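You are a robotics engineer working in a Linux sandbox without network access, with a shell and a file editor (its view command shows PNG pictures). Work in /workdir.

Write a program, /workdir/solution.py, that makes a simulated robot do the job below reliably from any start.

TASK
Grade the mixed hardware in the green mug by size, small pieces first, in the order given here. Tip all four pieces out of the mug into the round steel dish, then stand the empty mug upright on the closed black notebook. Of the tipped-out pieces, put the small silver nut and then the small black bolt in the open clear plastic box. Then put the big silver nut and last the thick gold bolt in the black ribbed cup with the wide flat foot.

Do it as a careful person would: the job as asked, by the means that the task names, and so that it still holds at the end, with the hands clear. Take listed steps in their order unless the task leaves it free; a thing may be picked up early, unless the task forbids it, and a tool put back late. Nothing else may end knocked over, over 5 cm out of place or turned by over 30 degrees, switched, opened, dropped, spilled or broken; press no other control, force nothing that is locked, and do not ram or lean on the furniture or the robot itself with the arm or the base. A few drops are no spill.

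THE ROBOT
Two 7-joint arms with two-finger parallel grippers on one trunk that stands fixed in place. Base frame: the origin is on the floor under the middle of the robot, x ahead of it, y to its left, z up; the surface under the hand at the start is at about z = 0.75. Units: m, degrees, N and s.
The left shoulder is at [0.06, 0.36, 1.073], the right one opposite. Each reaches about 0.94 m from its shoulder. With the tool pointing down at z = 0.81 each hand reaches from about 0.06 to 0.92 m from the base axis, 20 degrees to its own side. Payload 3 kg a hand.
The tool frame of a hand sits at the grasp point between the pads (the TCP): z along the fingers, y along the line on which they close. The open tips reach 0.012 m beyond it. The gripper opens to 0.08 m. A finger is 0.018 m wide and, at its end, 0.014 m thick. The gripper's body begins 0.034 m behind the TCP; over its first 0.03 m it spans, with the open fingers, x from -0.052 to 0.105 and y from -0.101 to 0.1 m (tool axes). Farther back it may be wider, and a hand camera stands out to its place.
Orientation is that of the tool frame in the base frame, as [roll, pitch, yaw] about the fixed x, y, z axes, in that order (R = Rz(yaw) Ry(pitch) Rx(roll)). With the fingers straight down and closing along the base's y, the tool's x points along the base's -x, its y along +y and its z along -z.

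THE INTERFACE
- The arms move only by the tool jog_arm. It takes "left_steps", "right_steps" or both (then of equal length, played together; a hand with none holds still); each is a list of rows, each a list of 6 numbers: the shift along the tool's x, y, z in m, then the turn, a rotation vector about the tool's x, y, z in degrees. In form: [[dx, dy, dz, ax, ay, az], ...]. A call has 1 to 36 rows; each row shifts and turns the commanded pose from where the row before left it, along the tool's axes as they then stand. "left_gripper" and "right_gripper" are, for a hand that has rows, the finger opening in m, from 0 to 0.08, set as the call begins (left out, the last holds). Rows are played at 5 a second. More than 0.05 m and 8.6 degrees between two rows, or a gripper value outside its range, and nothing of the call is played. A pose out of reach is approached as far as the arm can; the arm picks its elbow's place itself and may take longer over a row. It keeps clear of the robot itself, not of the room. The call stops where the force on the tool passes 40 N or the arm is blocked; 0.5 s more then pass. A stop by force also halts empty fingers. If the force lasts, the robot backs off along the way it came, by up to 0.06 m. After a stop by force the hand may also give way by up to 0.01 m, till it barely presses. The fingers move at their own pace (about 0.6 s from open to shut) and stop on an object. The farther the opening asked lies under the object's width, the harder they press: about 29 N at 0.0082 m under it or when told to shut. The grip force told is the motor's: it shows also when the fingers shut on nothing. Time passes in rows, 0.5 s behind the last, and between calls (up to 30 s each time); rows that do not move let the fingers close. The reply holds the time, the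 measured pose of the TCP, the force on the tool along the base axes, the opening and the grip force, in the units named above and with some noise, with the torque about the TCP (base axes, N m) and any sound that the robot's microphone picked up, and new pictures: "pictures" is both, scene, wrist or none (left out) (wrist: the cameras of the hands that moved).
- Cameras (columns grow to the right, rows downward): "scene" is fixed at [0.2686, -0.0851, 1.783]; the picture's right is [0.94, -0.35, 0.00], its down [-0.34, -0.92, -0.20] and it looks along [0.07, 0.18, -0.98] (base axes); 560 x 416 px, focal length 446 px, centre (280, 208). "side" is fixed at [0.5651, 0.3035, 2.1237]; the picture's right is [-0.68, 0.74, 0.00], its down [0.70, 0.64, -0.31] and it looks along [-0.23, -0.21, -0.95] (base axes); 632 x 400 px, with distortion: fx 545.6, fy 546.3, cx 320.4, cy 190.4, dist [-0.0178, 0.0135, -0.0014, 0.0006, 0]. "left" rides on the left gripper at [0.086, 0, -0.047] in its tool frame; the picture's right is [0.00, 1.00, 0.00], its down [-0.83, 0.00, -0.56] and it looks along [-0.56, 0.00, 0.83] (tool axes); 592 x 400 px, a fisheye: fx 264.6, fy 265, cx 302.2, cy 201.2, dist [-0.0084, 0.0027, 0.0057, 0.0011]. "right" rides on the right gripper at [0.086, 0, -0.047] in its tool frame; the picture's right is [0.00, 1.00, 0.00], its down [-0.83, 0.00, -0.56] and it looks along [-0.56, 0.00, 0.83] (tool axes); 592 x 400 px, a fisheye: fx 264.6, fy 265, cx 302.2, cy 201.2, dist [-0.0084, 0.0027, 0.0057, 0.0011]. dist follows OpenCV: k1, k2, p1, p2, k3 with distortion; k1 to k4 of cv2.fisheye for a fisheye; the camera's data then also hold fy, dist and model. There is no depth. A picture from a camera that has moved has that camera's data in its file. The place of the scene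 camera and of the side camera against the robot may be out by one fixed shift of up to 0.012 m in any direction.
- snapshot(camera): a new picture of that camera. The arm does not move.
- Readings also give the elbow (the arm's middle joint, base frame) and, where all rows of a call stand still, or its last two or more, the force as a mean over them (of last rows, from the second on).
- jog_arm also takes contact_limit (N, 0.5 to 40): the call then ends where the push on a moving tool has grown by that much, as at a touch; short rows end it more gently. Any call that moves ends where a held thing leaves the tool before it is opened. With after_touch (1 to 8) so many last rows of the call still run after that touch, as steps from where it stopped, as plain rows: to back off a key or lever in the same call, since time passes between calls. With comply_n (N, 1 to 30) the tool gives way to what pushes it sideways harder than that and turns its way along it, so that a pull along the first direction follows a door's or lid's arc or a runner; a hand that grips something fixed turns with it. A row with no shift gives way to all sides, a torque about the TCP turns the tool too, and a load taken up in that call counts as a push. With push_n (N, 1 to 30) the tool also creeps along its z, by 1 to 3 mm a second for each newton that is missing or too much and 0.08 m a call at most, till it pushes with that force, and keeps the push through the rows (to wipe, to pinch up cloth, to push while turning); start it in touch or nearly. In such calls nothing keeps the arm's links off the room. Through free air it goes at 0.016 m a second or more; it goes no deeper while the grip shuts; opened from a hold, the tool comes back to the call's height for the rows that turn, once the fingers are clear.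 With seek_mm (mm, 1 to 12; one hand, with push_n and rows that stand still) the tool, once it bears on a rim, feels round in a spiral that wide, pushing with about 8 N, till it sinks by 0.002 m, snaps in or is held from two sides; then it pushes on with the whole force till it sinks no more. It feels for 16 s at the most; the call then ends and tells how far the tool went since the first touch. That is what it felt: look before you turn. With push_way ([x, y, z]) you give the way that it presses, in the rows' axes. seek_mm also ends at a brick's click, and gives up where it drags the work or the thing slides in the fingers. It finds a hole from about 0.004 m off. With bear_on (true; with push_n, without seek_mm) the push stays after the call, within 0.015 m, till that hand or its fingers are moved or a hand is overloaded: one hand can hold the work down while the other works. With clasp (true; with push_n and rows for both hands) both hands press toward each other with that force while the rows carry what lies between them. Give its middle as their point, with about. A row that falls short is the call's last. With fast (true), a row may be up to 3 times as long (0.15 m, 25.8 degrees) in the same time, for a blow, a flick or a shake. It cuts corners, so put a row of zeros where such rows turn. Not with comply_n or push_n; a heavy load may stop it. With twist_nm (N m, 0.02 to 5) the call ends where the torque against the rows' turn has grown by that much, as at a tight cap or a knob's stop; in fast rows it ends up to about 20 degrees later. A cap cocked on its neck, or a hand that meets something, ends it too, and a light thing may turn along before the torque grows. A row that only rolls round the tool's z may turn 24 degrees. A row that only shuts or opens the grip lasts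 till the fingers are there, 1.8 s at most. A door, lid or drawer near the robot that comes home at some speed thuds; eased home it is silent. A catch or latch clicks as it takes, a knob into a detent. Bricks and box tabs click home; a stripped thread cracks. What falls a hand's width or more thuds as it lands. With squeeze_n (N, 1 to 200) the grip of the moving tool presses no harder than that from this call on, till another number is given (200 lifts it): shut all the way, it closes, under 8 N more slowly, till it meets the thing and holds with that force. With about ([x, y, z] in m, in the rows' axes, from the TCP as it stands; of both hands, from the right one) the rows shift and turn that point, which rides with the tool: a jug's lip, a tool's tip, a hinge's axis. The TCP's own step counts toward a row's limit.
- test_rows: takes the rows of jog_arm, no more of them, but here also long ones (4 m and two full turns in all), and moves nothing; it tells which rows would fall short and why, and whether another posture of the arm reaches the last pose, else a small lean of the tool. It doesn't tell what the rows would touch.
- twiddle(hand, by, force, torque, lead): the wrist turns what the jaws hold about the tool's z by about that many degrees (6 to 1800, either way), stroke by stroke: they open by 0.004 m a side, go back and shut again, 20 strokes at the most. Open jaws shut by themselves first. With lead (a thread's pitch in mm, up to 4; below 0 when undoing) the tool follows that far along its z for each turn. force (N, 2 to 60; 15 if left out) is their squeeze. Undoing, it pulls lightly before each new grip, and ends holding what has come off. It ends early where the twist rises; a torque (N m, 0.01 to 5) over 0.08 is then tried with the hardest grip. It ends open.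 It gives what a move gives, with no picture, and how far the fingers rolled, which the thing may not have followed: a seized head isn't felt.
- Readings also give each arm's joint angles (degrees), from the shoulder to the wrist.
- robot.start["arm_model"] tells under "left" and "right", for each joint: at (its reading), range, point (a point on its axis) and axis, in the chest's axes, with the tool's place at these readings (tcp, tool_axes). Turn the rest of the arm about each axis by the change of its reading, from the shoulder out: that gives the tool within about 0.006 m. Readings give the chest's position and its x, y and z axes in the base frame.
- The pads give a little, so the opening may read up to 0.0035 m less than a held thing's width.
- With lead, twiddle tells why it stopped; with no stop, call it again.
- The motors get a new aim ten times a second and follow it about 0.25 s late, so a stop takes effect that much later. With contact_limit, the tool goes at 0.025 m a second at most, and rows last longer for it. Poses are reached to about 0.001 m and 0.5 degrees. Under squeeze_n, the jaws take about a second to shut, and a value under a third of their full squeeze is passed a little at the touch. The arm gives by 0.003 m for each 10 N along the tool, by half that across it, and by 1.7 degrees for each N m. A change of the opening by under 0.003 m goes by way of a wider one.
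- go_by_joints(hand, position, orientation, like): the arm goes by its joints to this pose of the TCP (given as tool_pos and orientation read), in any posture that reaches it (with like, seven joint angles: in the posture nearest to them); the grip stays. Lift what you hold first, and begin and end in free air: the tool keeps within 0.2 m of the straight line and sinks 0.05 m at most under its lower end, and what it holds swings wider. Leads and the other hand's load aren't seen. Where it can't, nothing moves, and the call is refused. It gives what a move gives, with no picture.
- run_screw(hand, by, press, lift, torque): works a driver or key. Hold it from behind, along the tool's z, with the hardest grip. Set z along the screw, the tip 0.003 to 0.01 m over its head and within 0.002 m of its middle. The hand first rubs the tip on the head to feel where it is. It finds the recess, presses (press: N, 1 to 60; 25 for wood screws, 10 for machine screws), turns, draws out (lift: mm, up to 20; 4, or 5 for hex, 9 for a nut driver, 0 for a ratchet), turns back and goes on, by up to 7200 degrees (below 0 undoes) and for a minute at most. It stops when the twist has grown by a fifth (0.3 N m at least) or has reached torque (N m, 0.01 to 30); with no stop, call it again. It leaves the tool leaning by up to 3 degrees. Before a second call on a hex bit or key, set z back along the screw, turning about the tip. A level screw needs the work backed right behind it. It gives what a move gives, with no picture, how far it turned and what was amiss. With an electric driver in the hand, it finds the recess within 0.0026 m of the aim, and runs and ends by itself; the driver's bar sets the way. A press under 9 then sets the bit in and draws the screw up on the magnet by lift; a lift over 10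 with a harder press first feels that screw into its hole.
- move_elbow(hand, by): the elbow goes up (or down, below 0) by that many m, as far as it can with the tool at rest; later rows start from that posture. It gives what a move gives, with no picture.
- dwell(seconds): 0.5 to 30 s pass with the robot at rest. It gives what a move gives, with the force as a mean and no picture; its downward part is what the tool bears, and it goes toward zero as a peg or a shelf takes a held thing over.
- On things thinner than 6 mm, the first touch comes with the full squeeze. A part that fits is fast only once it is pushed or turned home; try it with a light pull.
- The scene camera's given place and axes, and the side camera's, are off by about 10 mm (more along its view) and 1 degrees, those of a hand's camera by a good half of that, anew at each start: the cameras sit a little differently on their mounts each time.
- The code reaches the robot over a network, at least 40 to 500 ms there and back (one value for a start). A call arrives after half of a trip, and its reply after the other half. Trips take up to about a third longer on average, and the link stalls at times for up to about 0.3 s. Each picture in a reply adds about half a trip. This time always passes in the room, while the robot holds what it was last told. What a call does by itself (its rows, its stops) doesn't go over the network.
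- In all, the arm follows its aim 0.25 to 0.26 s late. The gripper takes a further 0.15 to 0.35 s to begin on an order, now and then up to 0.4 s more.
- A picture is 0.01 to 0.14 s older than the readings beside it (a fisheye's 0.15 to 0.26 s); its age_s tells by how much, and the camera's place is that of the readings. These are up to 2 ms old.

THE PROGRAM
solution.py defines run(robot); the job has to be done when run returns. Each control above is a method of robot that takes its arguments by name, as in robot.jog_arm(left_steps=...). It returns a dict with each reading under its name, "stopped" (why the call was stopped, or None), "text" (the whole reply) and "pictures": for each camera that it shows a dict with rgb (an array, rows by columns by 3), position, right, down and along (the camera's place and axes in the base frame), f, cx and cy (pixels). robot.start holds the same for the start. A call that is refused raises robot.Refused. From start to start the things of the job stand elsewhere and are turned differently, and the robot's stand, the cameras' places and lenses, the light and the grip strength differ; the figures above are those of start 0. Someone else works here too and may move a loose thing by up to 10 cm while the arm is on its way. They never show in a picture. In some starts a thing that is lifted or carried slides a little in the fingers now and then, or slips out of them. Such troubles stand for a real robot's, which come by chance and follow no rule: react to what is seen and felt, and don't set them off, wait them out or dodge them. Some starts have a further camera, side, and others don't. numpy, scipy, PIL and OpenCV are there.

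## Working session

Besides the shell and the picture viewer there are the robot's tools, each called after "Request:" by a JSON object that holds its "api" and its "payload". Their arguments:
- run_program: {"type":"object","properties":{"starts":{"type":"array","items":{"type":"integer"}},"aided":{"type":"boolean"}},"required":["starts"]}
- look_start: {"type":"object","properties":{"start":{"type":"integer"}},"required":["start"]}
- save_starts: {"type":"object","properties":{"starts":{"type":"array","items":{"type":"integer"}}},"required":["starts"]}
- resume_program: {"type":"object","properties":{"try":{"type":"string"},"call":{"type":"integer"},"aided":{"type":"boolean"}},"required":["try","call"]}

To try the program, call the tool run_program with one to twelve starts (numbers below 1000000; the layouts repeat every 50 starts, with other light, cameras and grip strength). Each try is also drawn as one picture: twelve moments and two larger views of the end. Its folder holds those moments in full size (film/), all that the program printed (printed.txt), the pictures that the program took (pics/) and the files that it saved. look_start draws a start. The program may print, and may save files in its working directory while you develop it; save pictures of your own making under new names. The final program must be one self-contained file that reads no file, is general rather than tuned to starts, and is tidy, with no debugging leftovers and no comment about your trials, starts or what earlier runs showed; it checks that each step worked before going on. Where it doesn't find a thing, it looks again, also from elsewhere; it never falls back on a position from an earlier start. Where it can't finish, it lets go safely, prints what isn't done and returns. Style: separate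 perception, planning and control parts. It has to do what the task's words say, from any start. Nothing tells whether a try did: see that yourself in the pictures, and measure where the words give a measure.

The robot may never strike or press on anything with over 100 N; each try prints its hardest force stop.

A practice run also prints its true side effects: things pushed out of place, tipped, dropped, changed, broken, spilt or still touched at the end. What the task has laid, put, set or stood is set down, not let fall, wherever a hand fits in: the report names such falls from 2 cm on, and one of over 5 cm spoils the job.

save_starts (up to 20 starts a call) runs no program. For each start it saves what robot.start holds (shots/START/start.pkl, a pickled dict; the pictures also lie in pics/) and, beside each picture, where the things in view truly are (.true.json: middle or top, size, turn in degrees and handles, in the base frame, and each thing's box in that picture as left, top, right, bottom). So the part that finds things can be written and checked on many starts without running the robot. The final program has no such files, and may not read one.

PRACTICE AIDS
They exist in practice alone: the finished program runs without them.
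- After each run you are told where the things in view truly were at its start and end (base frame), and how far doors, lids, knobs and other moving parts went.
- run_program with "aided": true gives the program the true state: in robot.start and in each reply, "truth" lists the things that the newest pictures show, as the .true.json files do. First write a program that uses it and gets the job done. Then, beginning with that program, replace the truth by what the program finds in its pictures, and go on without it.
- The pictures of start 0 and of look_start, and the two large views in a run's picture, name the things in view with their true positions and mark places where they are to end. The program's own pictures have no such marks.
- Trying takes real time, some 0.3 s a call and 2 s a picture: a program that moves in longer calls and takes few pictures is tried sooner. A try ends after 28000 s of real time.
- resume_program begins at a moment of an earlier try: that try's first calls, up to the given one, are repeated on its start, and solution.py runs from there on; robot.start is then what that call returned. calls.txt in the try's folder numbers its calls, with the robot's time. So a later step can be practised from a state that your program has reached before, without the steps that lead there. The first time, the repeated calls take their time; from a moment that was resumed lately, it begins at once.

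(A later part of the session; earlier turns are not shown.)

```bash
cd /workdir; python3 dev/chk.py 029; cat dev/chk.py
```

```text
029_start230 OK drags 1 shifts 2 retries 0 unwinds 0 
029_start231 OK drags 2 shifts 1 retries 0 unwinds 0 
029_start232 OK drags 1 shifts 1 retries 2 unwinds 1 
029_start233 OK drags 1 shifts 3 retries 1 unwinds 0 
029_start234 OK drags 1 shifts 1 retries 1 unwinds 1 
029_start235 OK drags 0 shifts 1 retries 0 unwinds 0 
029_start236 OK drags 1 shifts 1 retries 0 unwinds 1 
029_start237 OK drags 0 shifts 0 retries 0 unwinds 0 
029_start238 OK drags 0 shifts 1 retries 0 unwinds 0 
029_start239 OK drags 0 shifts 0 retries 0 unwinds 0 
# verdict of aided runs from the last truth seen: chk.py 028
import pickle,glob,sys,numpy as np
for f in sorted(glob.glob(f'/workdir/runs/{sys.argv[1]}_start*/saved.pkl')):
    T={}
    for s in pickle.load(open(f,'rb')):
        if s[0]=='pic':
            for t in s[2].get('truth') or []: T[t['name']]=t
    c=lambda n:np.array(T[n]['centre']); ok=[]
    for n,v in (('six-millimetre nut','spares box'),('short five-millimetre bolt','spares box'),('ten-millimetre nut','ribbed end cap'),('short eight-millimetre bolt','ribbed end cap')):
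        d=np.linalg.norm((c(n)-c(v))[:2]); ok.append(d<(0.07 if 'box' in v else 0.022) and c(n)[2]<0.774)
    L=open(f.replace('saved.pkl','log.txt')).read()
    print(f.split('/')[3],'OK' if all(ok) else ok,'drags',L.count('DRAG'),'shifts',L.count('release steel'),'retries',L.count('trying again'),'unwinds',L.count('go_'),'STOPPED' if 'Stopped:' in L or 'Traceback' in L else '')
```

View /workdir/runs/029_start232/film.png

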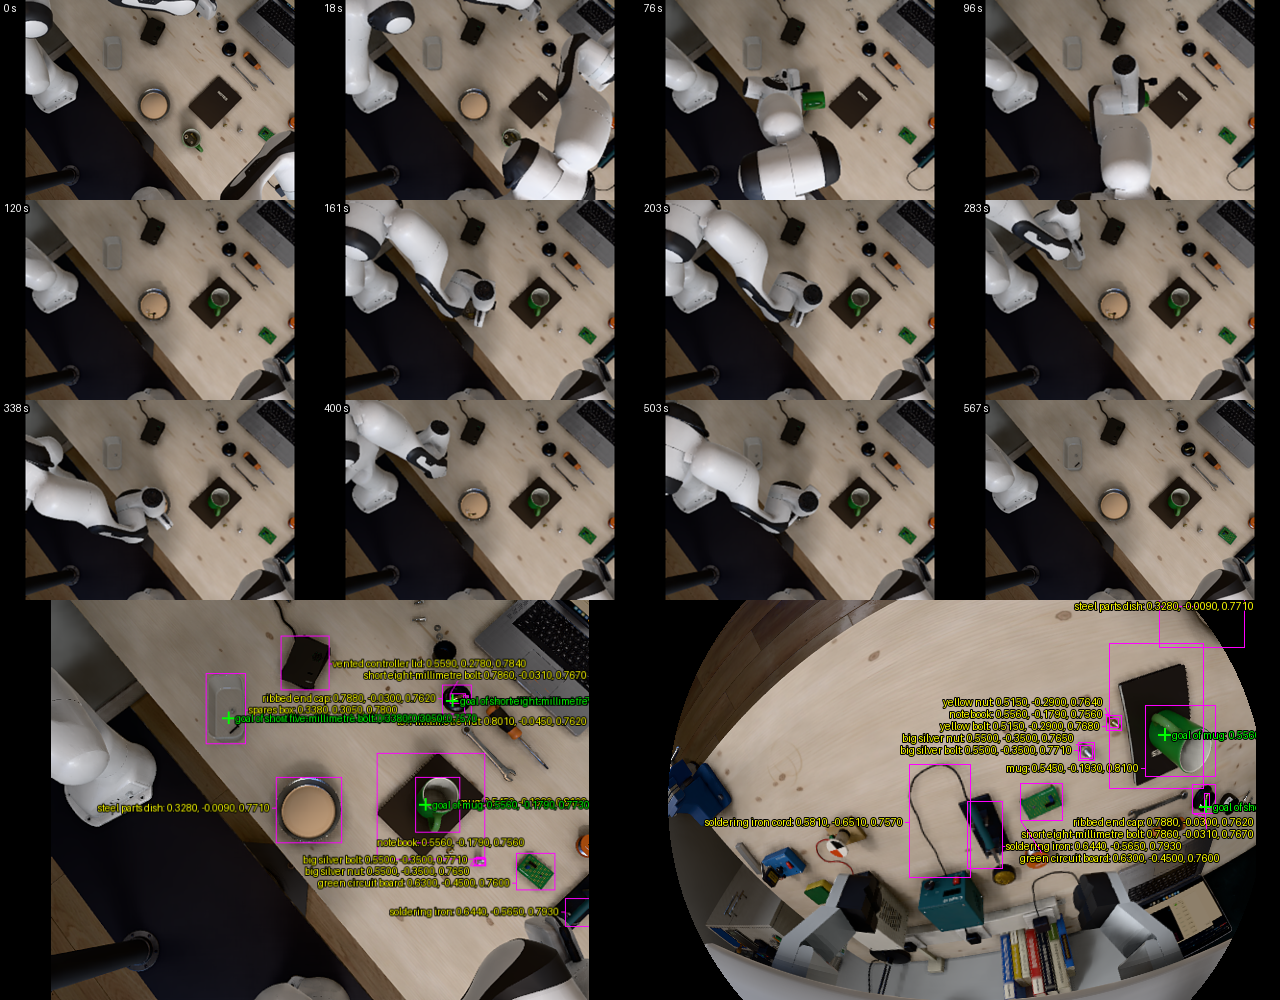

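Request:
{"api": "run_program", "payload": {"starts": [250,251,252,253,254,255,256,257,258,259,260,261], "aided": true}}

```text
start 250: the program ran to its end; ended at 415 s after 112 calls; force stops 0; side effects: none; picture: runs/030_start250/film.png
truly, at the start (base frame, m): mug middle [0.4, -0.198, 0.797], turned -90.0 degrees; steel parts dish middle [0.37, 0.024, 0.771], turned 33.0 degrees; notebook middle [0.592, -0.081, 0.756], turned -1.0 degrees; six-millimetre nut middle [0.398, -0.198, 0.759], turned -90.0 degrees; spares box middle [0.363, 0.316, 0.78], turned 57.0 degrees; ten-millimetre nut middle [0.396, -0.162, 0.761], turned -90.0 degrees; ribbed end cap middle [0.54, 0.079, 0.762], turned -100.0 degrees; short eight-millimetre bolt middle [0.421, -0.184, 0.762], turned -90.0 degrees; big silver bolt middle [0.6, -0.3, 0.771], turned -78.0 degrees; big silver nut middle [0.6, -0.3, 0.765], turned -78.0 degrees; soldering iron middle [0.694, -0.515, 0.793], turned -90.0 degrees; yellow bolt middle [0.565, -0.24, 0.768], turned -78.0 degrees; yellow nut middle [0.565, -0.24, 0.764], turned -78.0 degrees; green circuit board middle [0.68, -0.4, 0.76], turned -82.0 degrees; soldering iron rest middle [0.7, -0.515, 0.778], turned -90.0 degrees; soldering iron cord middle [0.631, -0.601, 0.757]
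truly, at the end (base frame, m): mug middle [0.583, -0.097, 0.81], turned -127.0 degrees; steel parts dish middle [0.37, 0.024, 0.771], turned 33.0 degrees; notebook middle [0.592, -0.081, 0.756], turned -1.0 degrees; six-millimetre nut middle [0.373, 0.338, 0.756], turned 167.0 degrees; spares box middle [0.363, 0.316, 0.78], turned 57.0 degrees; short five-millimetre bolt middle [0.325, 0.283, 0.757], turned -36.0 degrees; ten-millimetre nut middle [0.541, 0.08, 0.758], turned -46.0 degrees; ribbed end cap middle [0.54, 0.079, 0.762], turned -100.0 degrees; short eight-millimetre bolt middle [0.539, 0.079, 0.766], turned -45.0 degrees; soldering iron middle [0.694, -0.515, 0.793], turned -90.0 degrees; vented controller lid middle [0.609, 0.328, 0.784], turned -61.0 degrees; soldering iron cord middle [0.631, -0.601, 0.757]; black controller box middle [0.616, 0.331, 0.766], turned -69.0 degrees; big silver bolt middle [0.6, -0.3, 0.771], turned -78.0 degrees; big silver nut middle [0.6, -0.3, 0.765], turned -78.0 degrees
truly, parts that move: controller power button slides from 0 (shut) to 2 (open) mm: -0 at the start, -0 to -0 on the way, -0 at the end

start 251: the program ran to its end; ended at 433 s after 112 calls; force stops 0; side effects: none; picture: runs/030_start251/film.png
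truly, at the start (base frame, m): mug middle [0.35, -0.248, 0.797], turned -90.0 degrees; steel parts dish middle [0.338, -0.016, 0.771], turned 34.0 degrees; notebook middle [0.622, -0.145, 0.756], turned -13.0 degrees; spares box middle [0.336, 0.389, 0.78], turned -31.0 degrees; short five-millimetre bolt middle [0.331, -0.239, 0.76], turned -85.0 degrees; ten-millimetre nut middle [0.346, -0.212, 0.761], turned -90.0 degrees; ribbed end cap middle [0.745, 0.218, 0.762], turned 31.0 degrees; short eight-millimetre bolt middle [0.371, -0.234, 0.762], turned -90.0 degrees; vented controller lid middle [0.559, 0.278, 0.784], turned -61.0 degrees; black controller box middle [0.566, 0.281, 0.766], turned -69.0 degrees; yellow bolt middle [0.515, -0.29, 0.768], turned -78.0 degrees; yellow nut middle [0.515, -0.29, 0.764], turned -78.0 degrees; big silver bolt middle [0.55, -0.35, 0.771], turned -78.0 degrees; big silver nut middle [0.55, -0.35, 0.765], turned -78.0 degrees; small black pot middle [0.84, 0.073, 0.767], turned -90.0 degrees; green circuit board middle [0.63, -0.45, 0.76], turned -82.0 degrees
truly, at the end (base frame, m): mug middle [0.609, -0.157, 0.81], turned -138.0 degrees; steel parts dish middle [0.338, -0.016, 0.771], turned 34.0 degrees; notebook middle [0.622, -0.145, 0.756], turned -13.0 degrees; spares box middle [0.336, 0.389, 0.78], turned -31.0 degrees; ten-millimetre nut middle [0.746, 0.219, 0.758], turned -12.0 degrees; ribbed end cap middle [0.745, 0.218, 0.762], turned 31.0 degrees; short eight-millimetre bolt middle [0.752, 0.215, 0.767], turned 166.0 degrees; soldering iron middle [0.644, -0.565, 0.793], turned -90.0 degrees; big silver bolt middle [0.55, -0.35, 0.771], turned -78.0 degrees; big silver nut middle [0.55, -0.35, 0.765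], turned -78.0 degrees; yellow bolt middle [0.515, -0.29, 0.768], turned -78.0 degrees; yellow nut middle [0.515, -0.29, 0.764], turned -78.0 degrees; green circuit board middle [0.63, -0.45, 0.76], turned -82.0 degrees; soldering iron cord middle [0.581, -0.651, 0.757]; vented controller lid middle [0.559, 0.278, 0.784], turned -61.0 degrees; long six-millimetre bolt middle [0.646, 0.462, 0.754], turned 110.0 degrees
truly, parts that move: touch pad slides from 0 (shut) to 1 (open) mm: -0 at the start, -0 to -0 on the way, -0 at the end; controller power button slides from 0 (shut) to 2 (open) mm: -0 at the start, -0 to -0 on the way, -0 at the end

start 252: the program ran to its end; ended at 376 s after 99 calls; force stops 0; side effects: none; picture: runs/030_start252/film.png
truly, at the start (base frame, m): mug middle [0.35, -0.198, 0.797], turned -90.0 degrees; steel parts dish middle [0.294, 0.067, 0.771], turned -150.0 degrees; notebook middle [0.589, -0.098, 0.756], turned 96.0 degrees; spares box middle [0.305, 0.292, 0.78], turned 23.0 degrees; short five-millimetre bolt middle [0.331, -0.189, 0.76], turned -85.0 degrees; ten-millimetre nut middle [0.346, -0.162, 0.761], turned -90.0 degrees; ribbed end cap middle [0.551, 0.195, 0.762], turned 150.0 degrees; short eight-millimetre bolt middle [0.371, -0.184, 0.762], turned -90.0 degrees; big silver bolt middle [0.55, -0.3, 0.771], turned -78.0 degrees; big silver nut middle [0.55, -0.3, 0.765], turned -78.0 degrees; yellow bolt middle [0.515, -0.24, 0.768], turned -78.0 degrees; yellow nut middle [0.515, -0.24, 0.764], turned -78.0 degrees; vented controller lid middle [0.559, 0.328, 0.784], turned -61.0 degrees; black controller box middle [0.566, 0.331, 0.766], turned -69.0 degrees; green circuit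 board middle [0.63, -0.4, 0.76], turned -82.0 degrees; soldering iron middle [0.644, -0.515, 0.793], turned -90.0 degrees
truly, at the end (base frame, m): mug middle [0.584, -0.109, 0.81], turned -128.0 degrees; steel parts dish middle [0.294, 0.067, 0.771], turned -149.0 degrees; notebook middle [0.589, -0.098, 0.756], turned 96.0 degrees; six-millimetre nut middle [0.339, 0.305, 0.756], turned 39.0 degrees; spares box middle [0.305, 0.292, 0.78], turned 23.0 degrees; short five-millimetre bolt middle [0.308, 0.296, 0.757], turned -107.0 degrees; ten-millimetre nut middle [0.555, 0.19, 0.762], turned -16.0 degrees; ribbed end cap middle [0.551, 0.195, 0.762], turned 150.0 degrees; short eight-millimetre bolt middle [0.557, 0.202, 0.759], turned -14.0 degrees; soldering iron middle [0.644, -0.515, 0.793], turned -90.0 degrees; vented controller lid middle [0.559, 0.328, 0.784], turned -61.0 degrees; soldering iron cord middle [0.581, -0.601, 0.757]; black controller box middle [0.566, 0.331, 0.766], turned -69.0 degrees; big silver bolt middle [0.55, -0.3, 0.771], turned -78.0 degrees; big silver nut middle [0.55, -0.3, 0.765], turned -78.0 degrees; green circuit board middle [0.63, -0.4, 0.76], turned -82.0 degrees
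truly, parts that move: touch pad slides from 0 (shut) to 1 (open) mm: -0 at the start, -0 to -0 on the way, -0 at the end; controller power button slides from 0 (shut) to 2 (open) mm: -0 at the start, -0 to -0 on the way, -0 at the end

start 253: the program ran to its end; ended at 505 s after 121 calls; force stops 0; side effects: none; picture: runs/030_start253/film.png
truly, at the start (base frame, m): mug middle [0.35, -0.298, 0.797], turned -90.0 degrees; steel parts dish middle [0.4, 0.067, 0.771], turned -92.0 degrees; notebook middle [0.636, -0.178, 0.756], turned 1.0 degrees; spares box middle [0.378, 0.37, 0.78], turned -122.0 degrees; short five-millimetre bolt middle [0.331, -0.289, 0.76], turned -85.0 degrees; ten-millimetre nut middle [0.346, -0.262, 0.761], turned -90.0 degrees; ribbed end cap middle [0.59, 0.078, 0.762], turned -143.0 degrees; short eight-millimetre bolt middle [0.371, -0.284, 0.762], turned -90.0 degrees; yellow bolt middle [0.515, -0.34, 0.768], turned -78.0 degrees; big silver bolt middle [0.55, -0.4, 0.771], turned -78.0 degrees; big silver nut middle [0.55, -0.4, 0.765], turned -78.0 degrees; green circuit board middle [0.63, -0.5, 0.76], turned -82.0 degrees; vented controller lid middle [0.559, 0.228, 0.784], turned -61.0 degrees
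truly, at the end (base frame, m): mug middle [0.623, -0.187, 0.81], turned -142.0 degrees; steel parts dish middle [0.4, 0.067, 0.771], turned -92.0 degrees; notebook middle [0.636, -0.178, 0.756], turned 1.0 degrees; spares box middle [0.378, 0.37, 0.78], turned -122.0 degrees; ten-millimetre nut middle [0.59, 0.077, 0.758], turned 92.0 degrees; ribbed end cap middle [0.59, 0.078, 0.762], turned -143.0 degrees; short eight-millimetre bolt middle [0.591, 0.073, 0.766], turned 152.0 degrees; big silver bolt middle [0.55, -0.4, 0.771], turned -78.0 degrees; big silver nut middle [0.55, -0.4, 0.765], turned -78.0 degrees; yellow bolt middle [0.515, -0.34, 0.768], turned -78.0 degrees; yellow nut middle [0.515, -0.34, 0.764], turned -78.0 degrees; soldering iron middle [0.644, -0.615, 0.793], turned -90.0 degrees; green circuit board middle [0.63, -0.5, 0.76], turned -82.0 degrees; black controller box cord middle [0.667, 0.478, 0.764]; controller plug middle [0.768, 0.6, 0.88], turned -90.0 degrees; long six-millimetre bolt middle [0.645, 0.413, 0.754], turned 110.0 degrees
truly, parts that move: controller power button slides from 0 (shut) to 2 (open) mm: -0 at the start, -0 to -0 on the way, -0 at the end; touch pad slides from 0 (shut) to 1 (open) mm: -0 at the start, -0 to -0 on the way, -0 at the end

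start 254: the program ran to its end; ended at 496 s after 137 calls; force stops 0; side effects: none; picture: runs/030_start254/film.png
truly, at the start (base frame, m): mug middle [0.35, -0.198, 0.797], turned -90.0 degrees; steel parts dish middle [0.403, 0.142, 0.771], turned -82.0 degrees; notebook middle [0.582, -0.081, 0.756], turned -171.0 degrees; spares box middle [0.372, 0.341, 0.78], turned 75.0 degrees; short five-millimetre bolt middle [0.331, -0.189, 0.76], turned -85.0 degrees; ten-millimetre nut middle [0.346, -0.162, 0.761], turned -90.0 degrees; ribbed end cap middle [0.584, 0.192, 0.762], turned -22.0 degrees; short eight-millimetre bolt middle [0.371, -0.184, 0.762], turned -90.0 degrees; yellow bolt middle [0.515, -0.24, 0.768], turned -78.0 degrees; yellow nut middle [0.515, -0.24, 0.764], turned -78.0 degrees; big silver bolt middle [0.55, -0.3, 0.771], turned -78.0 degrees; big silver nut middle [0.55, -0.3, 0.765], turned -78.0 degrees; vented controller lid middle [0.559, 0.328, 0.784], turned -61.0 degrees; black controller box middle [0.566, 0.331, 0.766], turned -69.0 degrees; green circuit board middle [0.63, -0.4, 0.76], turned -82.0 degrees; soldering iron middle [0.644, -0.515, 0.793], turned -90.0 degrees
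truly, at the end (base frame, m): mug middle [0.567, -0.093, 0.81], turned -129.0 degrees; steel parts dish middle [0.402, 0.143, 0.771], turned -81.0 degrees; notebook middle [0.582, -0.081, 0.756], turned -171.0 degrees; spares box middle [0.372, 0.341, 0.78], turned 75.0 degrees; ten-millimetre nut middle [0.589, 0.191, 0.758], turned -19.0 degrees; ribbed end cap middle [0.586, 0.191, 0.762], turned -22.0 degrees; short eight-millimetre bolt middle [0.583, 0.198, 0.766], turned -68.0 degrees; soldering iron middle [0.644, -0.515, 0.793], turned -90.0 degrees; vented controller lid middle [0.559, 0.328, 0.784], turned -61.0 degrees; soldering iron cord middle [0.581, -0.601, 0.757]; black controller box middle [0.566, 0.331, 0.766], turned -69.0 degrees; big silver bolt middle [0.55, -0.3, 0.771], turned -78.0 degrees; big silver nut middle [0.55, -0.3, 0.765], turned -78.0 degrees; green circuit board middle [0.63, -0.4, 0.76], turned -82.0 degrees; soldering iron rest middle [0.65, -0.515, 0.778], turned -90.0 degrees; black controller box cord middle [0.667, 0.578, 0.764]
truly, parts that move: controller power button slides from 0 (shut) to 2 (open) mm: -0 at the start, -0 to -0 on the way, -0 at the end
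309 the small black bolt is not in the clear box: the fingers have missed the small black bolt; trying again

start 255: the program ran to its end; ended at 536 s after 146 calls; force stops 0; side effects: none; picture: runs/030_start255/film.png
truly, at the start (base frame, m): mug middle [0.35, -0.248, 0.797], turned -90.0 degrees; steel parts dish middle [0.408, 0.041, 0.771], turned 99.0 degrees; notebook middle [0.56, -0.16, 0.756], turned -90.0 degrees; spares box middle [0.297, 0.216, 0.78], turned 180.0 degrees; short five-millimetre bolt middle [0.331, -0.239, 0.76], turned -85.0 degrees; ten-millimetre nut middle [0.346, -0.212, 0.761], turned -90.0 degrees; ribbed end cap middle [0.565, 0.117, 0.762], turned 35.0 degrees; short eight-millimetre bolt middle [0.371, -0.234, 0.762], turned -90.0 degrees; vented controller lid middle [0.559, 0.278, 0.784], turned -61.0 degrees; black controller box middle [0.566, 0.281, 0.766], turned -69.0 degrees; controller power button middle [0.528, 0.31, 0.768], slid to -0.0 (shut 0.0, open 0.002); yellow bolt middle [0.515, -0.29, 0.768], turned -78.0 degrees; yellow nut middle [0.515, -0.29, 0.764], turned -78.0 degrees; big silver bolt middle [0.55, -0.35, 0.771], turned -78.0 degrees; big silver nut middle [0.55, -0.35, 0.765], turned -78.0 degrees; small black pot middle [0.84, 0.073, 0.767], turned -90.0 degrees
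truly, at the end (base frame, m): mug middle [0.55, -0.172, 0.81], turned -136.0 degrees; steel parts dish middle [0.408, 0.041, 0.771], turned 99.0 degrees; notebook middle [0.56, -0.16, 0.756], turned -90.0 degrees; six-millimetre nut middle [0.289, 0.244, 0.756], turned -67.0 degrees; spares box middle [0.297, 0.216, 0.78], turned 180.0 degrees; short five-millimetre bolt middle [0.322, 0.224, 0.757], turned -17.0 degrees; ten-millimetre nut middle [0.566, 0.117, 0.758], turned 35.0 degrees; ribbed end cap middle [0.565, 0.117, 0.762], turned 35.0 degrees; short eight-millimetre bolt middle [0.567, 0.118, 0.766], turned 155.0 degrees; soldering iron middle [0.644, -0.565, 0.793], turned -90.0 degrees; big silver bolt middle [0.55, -0.35, 0.771], turned -78.0 degrees; big silver nut middle [0.55, -0.35, 0.765], turned -78.0 degrees; controller power button middle [0.528, 0.31, 0.768], slid to -0.0 (shut 0.0, open 0.002); yellow bolt middle [0.515, -0.29, 0.768], turned -78.0 degrees; yellow nut middle [0.515, -0.29, 0.764], turned -78.0 degrees; green circuit board middle [0.63, -0.45, 0.76], turned -82.0 degrees
truly, parts that move: controller power button slides from 0 (shut) to 2 (open) mm: -0 at the start, -0 to -0 on the way, -0 at the end

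start 256: the program ran to its end; ended at 2726 s after 695 calls; force stops 0; side effects: none; picture: runs/030_start256/film.png
truly, at the start (base frame, m): mug middle [0.35, -0.248, 0.797], turned -90.0 degrees; steel parts dish middle [0.391, 0.094, 0.771], turned -50.0 degrees; notebook middle [0.542, -0.162, 0.756], turned 81.0 degrees; spares box middle [0.325, 0.347, 0.78], turned 26.0 degrees; short five-millimetre bolt middle [0.331, -0.239, 0.76], turned -85.0 degrees; ten-millimetre nut middle [0.346, -0.212, 0.761], turned -90.0 degrees; ribbed end cap middle [0.733, 0.063, 0.762], turned 117.0 degrees; short eight-millimetre bolt middle [0.371, -0.234, 0.762], turned -90.0 degrees; vented controller lid middle [0.559, 0.278, 0.784], turned -61.0 degrees; yellow bolt middle [0.515, -0.29, 0.768], turned -78.0 degrees; yellow nut middle [0.515, -0.29, 0.764], turned -78.0 degrees; big silver bolt middle [0.55, -0.35, 0.771], turned -78.0 degrees; big silver nut middle [0.55, -0.35, 0.765], turned -78.0 degrees; black controller box middle [0.566, 0.281, 0.766], turned -69.0 degrees; green circuit board middle [0.63, -0.45, 0.76], turned -82.0 degrees
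truly, at the end (base frame, m): mug middle [0.531, -0.175, 0.81], turned -133.0 degrees; steel parts dish middle [0.391, 0.094, 0.771], turned -50.0 degrees; notebook middle [0.542, -0.162, 0.756], turned 81.0 degrees; spares box middle [0.325, 0.347, 0.78], turned 26.0 degrees; short five-millimetre bolt middle [0.37, 0.069, 0.767], turned -7.0 degrees; ten-millimetre nut middle [0.403, 0.08, 0.768], turned -113.0 degrees; ribbed end cap middle [0.733, 0.063, 0.762], turned 117.0 degrees; short eight-millimetre bolt middle [0.403, 0.118, 0.769], turned 144.0 degrees; soldering iron middle [0.644, -0.565, 0.793], turned -90.0 degrees; big silver bolt middle [0.55, -0.35, 0.771], turned -78.0 degrees; big silver nut middle [0.55, -0.35, 0.765], turned -78.0 degrees; yellow bolt middle [0.515, -0.29, 0.768], turned -78.0 degrees; yellow nut middle [0.515, -0.29, 0.764], turned -78.0 degrees; green circuit board middle [0.63, -0.45, 0.76], turned -82.0 degrees; soldering iron cord middle [0.581, -0.651, 0.757]; vented controller lid middle [0.559, 0.278, 0.784], turned -61.0 degrees
truly, parts that move: touch pad slides from 0 (shut) to 1 (open) mm: -0 at the start, -0 to -0 on the way, -0 at the end; controller power button slides from 0 (shut) to 2 (open) mm: -0 at the start, -0 to -0 on the way, -0 at the end
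172 the small silver nut is not in the clear box: it has slipped from the fingers; trying again
374 the small silver nut is not in the clear box: the small silver nut cannot be gripped where it lies; trying again
553 the small silver nut is not in the clear box: the small silver nut cannot be gripped where it lies; trying again
736 the small silver nut is not in the clear box: the fingers have missed the small silver nut; trying again
917 the small silver nut is not in the clear box: the small silver nut cannot be gripped where it lies; trying again
978 the small silver nut is not in the clear box: the fingers have missed the small silver nut; trying again
1159 the small silver nut is not in the clear box: the small silver nut cannot be gripped where it lies; trying again
1359 the small silver nut is not in the clear box: the fingers have missed the small silver nut; trying again
1527 the small silver nut is not in the clear box: the small silver nut is nowhere to be seen; trying again
1662 the small silver nut is not in the clear box: the fingers have missed the small black bolt; trying again
1905 the small silver nut is not in the clear box: the fingers have missed the small silver nut; trying again
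2107 the small silver nut is not in the clear box: the fingers have missed the small silver nut; trying again
2290 the small silver nut is not in the clear box: the small silver nut cannot be gripped where it lies; trying again
2473 the small silver nut is not in the clear box: the small silver nut is nowhere to be seen; trying again
2607 the small silver nut is not in the clear box: the fingers have missed the small black bolt; trying again
2644 the small silver nut is not in the clear box: the fingers have missed the small black bolt; trying again
2683 the small silver nut is not in the clear box: the fingers have missed the small black bolt; trying again
2721 Stopped: the small silver nut is not in the clear box. Not done: put the small silver nut in the clear box; put the small black bolt in the clear box; put the big silver nut in the black cup; put the thick gold bolt in the black cup.

start 257: the program ran to its end; ended at 404 s after 107 calls; force stops 0; side effects: none; picture: runs/030_start257/film.png
truly, at the start (base frame, m): mug middle [0.35, -0.248, 0.797], turned -90.0 degrees; steel parts dish middle [0.317, -0.054, 0.771], turned -124.0 degrees; notebook middle [0.587, -0.151, 0.756], turned -82.0 degrees; six-millimetre nut middle [0.348, -0.248, 0.759], turned -90.0 degrees; spares box middle [0.325, 0.25, 0.78], turned -124.0 degrees; short five-millimetre bolt middle [0.331, -0.239, 0.76], turned -85.0 degrees; ten-millimetre nut middle [0.346, -0.212, 0.761], turned -90.0 degrees; ribbed end cap middle [0.686, 0.034, 0.762], turned -4.0 degrees; short eight-millimetre bolt middle [0.371, -0.234, 0.762], turned -90.0 degrees; yellow bolt middle [0.515, -0.29, 0.768], turned -78.0 degrees; yellow nut middle [0.515, -0.29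, 0.764], turned -78.0 degrees; big silver bolt middle [0.55, -0.35, 0.771], turned -78.0 degrees; big silver nut middle [0.55, -0.35, 0.765], turned -78.0 degrees; green circuit board middle [0.63, -0.45, 0.76], turned -82.0 degrees
truly, at the end (base frame, m): mug middle [0.578, -0.159, 0.81], turned -135.0 degrees; steel parts dish middle [0.317, -0.054, 0.771], turned -124.0 degrees; notebook middle [0.587, -0.151, 0.756], turned -82.0 degrees; spares box middle [0.325, 0.25, 0.78], turned -124.0 degrees; short five-millimetre bolt middle [0.311, 0.228, 0.757], turned -23.0 degrees; ten-millimetre nut middle [0.686, 0.034, 0.758], turned 153.0 degrees; ribbed end cap middle [0.685, 0.034, 0.762], turned -4.0 degrees; short eight-millimetre bolt middle [0.681, 0.037, 0.766], turned -29.0 degrees; soldering iron middle [0.644, -0.565, 0.793], turned -90.0 degrees; big silver bolt middle [0.55, -0.35, 0.771], turned -78.0 degrees; big silver nut middle [0.55, -0.35, 0.765], turned -78.0 degrees; yellow bolt middle [0.515, -0.29, 0.768], turned -78.0 degrees; yellow nut middle [0.515, -0.29, 0.764], turned -78.0 degrees; green circuit board middle [0.63, -0.45, 0.76], turned -82.0 degrees; vented controller lid middle [0.559, 0.278, 0.784], turned -61.0 degrees; soldering iron cord middle [0.581, -0.651, 0.757]
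truly, parts that move: touch pad slides from 0 (shut) to 1 (open) mm: -0 at the start, -0 to -0 on the way, -0 at the end; controller power button slides from 0 (shut) to 2 (open) mm: -0 at the start, -0 to -0 on the way, -0 at the end

start 258: the program ran to its end; ended at 437 s after 112 calls; force stops 0; side effects: none; picture: runs/030_start258/film.png
truly, at the start (base frame, m): mug middle [0.4, -0.198, 0.797], turned -90.0 degrees; steel parts dish middle [0.335, 0.067, 0.771], turned -73.0 degrees; notebook middle [0.582, -0.017, 0.756], turned -65.0 degrees; spares box middle [0.394, 0.461, 0.78], turned 55.0 degrees; short five-millimetre bolt middle [0.381, -0.189, 0.76], turned -85.0 degrees; ten-millimetre nut middle [0.396, -0.162, 0.761], turned -90.0 degrees; ribbed end cap middle [0.641, 0.194, 0.762], turned 108.0 degrees; short eight-millimetre bolt middle [0.421, -0.184, 0.762], turned -90.0 degrees; vented controller lid middle [0.609, 0.328, 0.784], turned -61.0 degrees; big silver bolt middle [0.6, -0.3, 0.771], turned -78.0 degrees; big silver nut middle [0.6, -0.3, 0.765], turned -78.0 degrees; yellow bolt middle [0.565, -0.24, 0.768], turned -78.0 degrees; yellow nut middle [0.565, -0.24, 0.764], turned -78.0 degrees; black controller box middle [0.616, 0.331, 0.766], turned -69.0 degrees; green circuit board middle [0.68, -0.4, 0.76], turned -82.0 degrees; soldering iron middle [0.694, -0.515, 0.793], turned -90.0 degrees
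truly, at the end (base frame, m): mug middle [0.573, -0.031, 0.81], turned -122.0 degrees; steel parts dish middle [0.335, 0.067, 0.771], turned -73.0 degrees; notebook middle [0.582, -0.017, 0.756], turned -65.0 degrees; six-millimetre nut middle [0.394, 0.46, 0.756], turned 2.0 degrees; spares box middle [0.394, 0.461, 0.78], turned 55.0 degrees; short five-millimetre bolt middle [0.38, 0.441, 0.757], turned -121.0 degrees; ten-millimetre nut middle [0.641, 0.195, 0.758], turned 105.0 degrees; ribbed end cap middle [0.641, 0.194, 0.762], turned 108.0 degrees; short eight-millimetre bolt middle [0.647, 0.196, 0.766], turned -14.0 degrees; soldering iron middle [0.694, -0.515, 0.793], turned -90.0 degrees; vented controller lid middle [0.609, 0.328, 0.784], turned -61.0 degrees; soldering iron cord middle [0.631, -0.601, 0.757]; black controller box middle [0.616, 0.331, 0.766], turned -69.0 degrees; big silver bolt middle [0.6, -0.3, 0.771], turned -78.0 degrees; big silver nut middle [0.6, -0.3, 0.765], turned -78.0 degrees
truly, parts that move: controller power button slides from 0 (shut) to 2 (open) mm: -0 at the start, -0 to -0 on the way, -0 at the end

start 259: the program ran to its end; ended at 492 s after 133 calls; force stops 0; side effects: none; picture: runs/030_start259/film.png
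truly, at the start (base frame, m): mug middle [0.35, -0.248, 0.797], turned -90.0 degrees; steel parts dish middle [0.303, -0.012, 0.771], turned -9.0 degrees; notebook middle [0.58, -0.143, 0.756], turned -3.0 degrees; spares box middle [0.363, 0.386, 0.78], turned -49.0 degrees; short five-millimetre bolt middle [0.331, -0.239, 0.76], turned -85.0 degrees; ten-millimetre nut middle [0.346, -0.212, 0.761], turned -90.0 degrees; ribbed end cap middle [0.689, 0.108, 0.762], turned 6.0 degrees; short eight-millimetre bolt middle [0.371, -0.234, 0.762], turned -90.0 degrees; big silver bolt middle [0.55, -0.35, 0.771], turned -78.0 degrees; big silver nut middle [0.55, -0.35, 0.765], turned -78.0 degrees; yellow bolt middle [0.515, -0.29, 0.768], turned -78.0 degrees; yellow nut middle [0.515, -0.29, 0.764], turned -78.0 degrees; green circuit board middle [0.63, -0.45, 0.76], turned -82.0 degrees; soldering iron middle [0.644, -0.565, 0.793], turned -90.0 degrees; vented controller lid middle [0.559, 0.278, 0.784], turned -61.0 degrees; black controller box middle [0.566, 0.281, 0.766], turned -69.0 degrees
truly, at the end (base frame, m): mug middle [0.569, -0.153, 0.81], turned -136.0 degrees; steel parts dish middle [0.301, -0.015, 0.771], turned -11.0 degrees; notebook middle [0.58, -0.143, 0.756], turned -3.0 degrees; spares box middle [0.363, 0.386, 0.78], turned -49.0 degrees; ten-millimetre nut middle [0.689, 0.107, 0.758], turned 98.0 degrees; ribbed end cap middle [0.689, 0.108, 0.762], turned 6.0 degrees; short eight-millimetre bolt middle [0.687, 0.106, 0.766], turned -22.0 degrees; soldering iron middle [0.644, -0.565, 0.793], turned -90.0 degrees; big silver bolt middle [0.55, -0.35, 0.771], turned -78.0 degrees; big silver nut middle [0.55, -0.35, 0.765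], turned -78.0 degrees; yellow bolt middle [0.515, -0.29, 0.768], turned -78.0 degrees; yellow nut middle [0.515, -0.29, 0.764], turned -78.0 degrees; green circuit board middle [0.63, -0.45, 0.76], turned -82.0 degrees; soldering iron cord middle [0.581, -0.651, 0.757]; vented controller lid middle [0.559, 0.278, 0.784], turned -61.0 degrees; long six-millimetre bolt middle [0.645, 0.463, 0.754], turned 110.0 degrees
truly, parts that move: controller power button slides from 0 (shut) to 2 (open) mm: -0 at the start, -0 to -0 on the way, -0 at the end
68 the mug does not stand empty on the notebook: it has slipped from the fingers; trying again

start 260: the program ran to its end; ended at 434 s after 112 calls; force stops 0; side effects: none; picture: runs/030_start260/film.png
truly, at the start (base frame, m): mug middle [0.35, -0.298, 0.797], turned -90.0 degrees; steel parts dish middle [0.315, -0.098, 0.771], turned 64.0 degrees; notebook middle [0.56, -0.21, 0.756], turned -90.0 degrees; spares box middle [0.293, 0.388, 0.78], turned -107.0 degrees; short five-millimetre bolt middle [0.331, -0.289, 0.76], turned -85.0 degrees; ten-millimetre nut middle [0.346, -0.262, 0.761], turned -90.0 degrees; ribbed end cap middle [0.55, -0.035, 0.762], turned -48.0 degrees; short eight-millimetre bolt middle [0.371, -0.284, 0.762], turned -90.0 degrees; yellow bolt middle [0.515, -0.34, 0.768], turned -78.0 degrees; yellow nut middle [0.515, -0.34, 0.764], turned -78.0 degrees; big silver bolt middle [0.55, -0.4, 0.771], turned -78.0 degrees; big silver nut middle [0.55, -0.4, 0.765], turned -78.0 degrees; vented controller lid middle [0.559, 0.228, 0.784], turned -61.0 degrees; green circuit board middle [0.63, -0.5, 0.76], turned -82.0 degrees; black controller box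 middle [0.566, 0.231, 0.766], turned -69.0 degrees; soldering iron middle [0.644, -0.615, 0.793], turned -90.0 degrees
truly, at the end (base frame, m): mug middle [0.548, -0.224, 0.81], turned -140.0 degrees; steel parts dish middle [0.316, -0.096, 0.771], turned 63.0 degrees; notebook middle [0.56, -0.21, 0.756], turned -90.0 degrees; six-millimetre nut middle [0.278, 0.426, 0.759], turned -104.0 degrees; spares box middle [0.293, 0.388, 0.78], turned -107.0 degrees; short five-millimetre bolt middle [0.307, 0.379, 0.768], turned 145.0 degrees; ten-millimetre nut middle [0.553, -0.032, 0.758], turned -174.0 degrees; ribbed end cap middle [0.55, -0.035, 0.762], turned -48.0 degrees; short eight-millimetre bolt middle [0.55, -0.033, 0.766], turned 155.0 degrees; big silver bolt middle [0.55, -0.4, 0.771], turned -78.0 degrees; big silver nut middle [0.55, -0.4, 0.765], turned -78.0 degrees; yellow bolt middle [0.515, -0.34, 0.768], turned -78.0 degrees; yellow nut middle [0.515, -0.34, 0.764], turned -78.0 degrees; soldering iron middle [0.644, -0.615, 0.793], turned -90.0 degrees; green circuit board middle [0.63, -0.5, 0.76], turned -82.0 degrees; black controller box cord middle [0.667, 0.478, 0.764]
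truly, parts that move: controller power button slides from 0 (shut) to 2 (open) mm: -0 at the start, -0 to -0 on the way, -0 at the end; touch pad slides from 0 (shut) to 1 (open) mm: -0 at the start, -0 to -0 on the way, -0 at the end

start 261: the program ran to its end; ended at 387 s after 98 calls; force stops 0; side effects: none; picture: runs/030_start261/film.png
truly, at the start (base frame, m): mug middle [0.35, -0.298, 0.797], turned -90.0 degrees; steel parts dish middle [0.34, -0.107, 0.771], turned -134.0 degrees; notebook middle [0.586, -0.201, 0.756], turned -1.0 degrees; spares box middle [0.367, 0.144, 0.78], turned -36.0 degrees; short five-millimetre bolt middle [0.331, -0.289, 0.76], turned -85.0 degrees; ten-millimetre nut middle [0.346, -0.262, 0.761], turned -90.0 degrees; ribbed end cap middle [0.726, 0.156, 0.762], turned -19.0 degrees; short eight-millimetre bolt middle [0.371, -0.284, 0.762], turned -90.0 degrees; soldering iron middle [0.644, -0.615, 0.793], turned -90.0 degrees; big silver bolt middle [0.55, -0.4, 0.771], turned -78.0 degrees; big silver nut middle [0.55, -0.4, 0.765], turned -78.0 degrees; green circuit board middle [0.63, -0.5, 0.76], turned -82.0 degrees; yellow bolt middle [0.515, -0.34, 0.768], turned -78.0 degrees; yellow nut middle [0.515, -0.34, 0.764], turned -78.0 degrees; soldering iron rest middle [0.65, -0.615, 0.778], turned -90.0 degrees; soldering iron cord middle [0.581, -0.701, 0.757]
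truly, at the end (base frame, m): mug middle [0.575, -0.212, 0.81], turned -139.0 degrees; steel parts dish middle [0.34, -0.107, 0.771], turned -133.0 degrees; notebook middle [0.586, -0.201, 0.756], turned -1.0 degrees; six-millimetre nut middle [0.367, 0.143, 0.759], turned -35.0 degrees; spares box middle [0.367, 0.144, 0.78], turned -37.0 degrees; short five-millimetre bolt middle [0.326, 0.171, 0.757], turned -101.0 degrees; ten-millimetre nut middle [0.726, 0.156, 0.758], turned -136.0 degrees; ribbed end cap middle [0.726, 0.156, 0.762], turned -19.0 degrees; short eight-millimetre bolt middle [0.728, 0.156, 0.766], turned 163.0 degrees; big silver bolt middle [0.55, -0.4, 0.771], turned -78.0 degrees; big silver nut middle [0.55, -0.4, 0.765], turned -78.0 degrees; yellow bolt middle [0.515, -0.34, 0.768], turned -78.0 degrees; yellow nut middle [0.515, -0.34, 0.764], turned -78.0 degrees; soldering iron middle [0.644, -0.615, 0.793], turned -90.0 degrees; green circuit board middle [0.63, -0.5, 0.76], turned -82.0 degrees; black controller box cord middle [0.667, 0.478, 0.764]
truly, parts that move: controller power button slides from 0 (shut) to 2 (open) mm: -0 at the start, -0 to -0 on the way, -0 at the end; touch pad slides from 0 (shut) to 1 (open) mm: -0 at the start, -0 to -0 on the way, -0 at the end
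```

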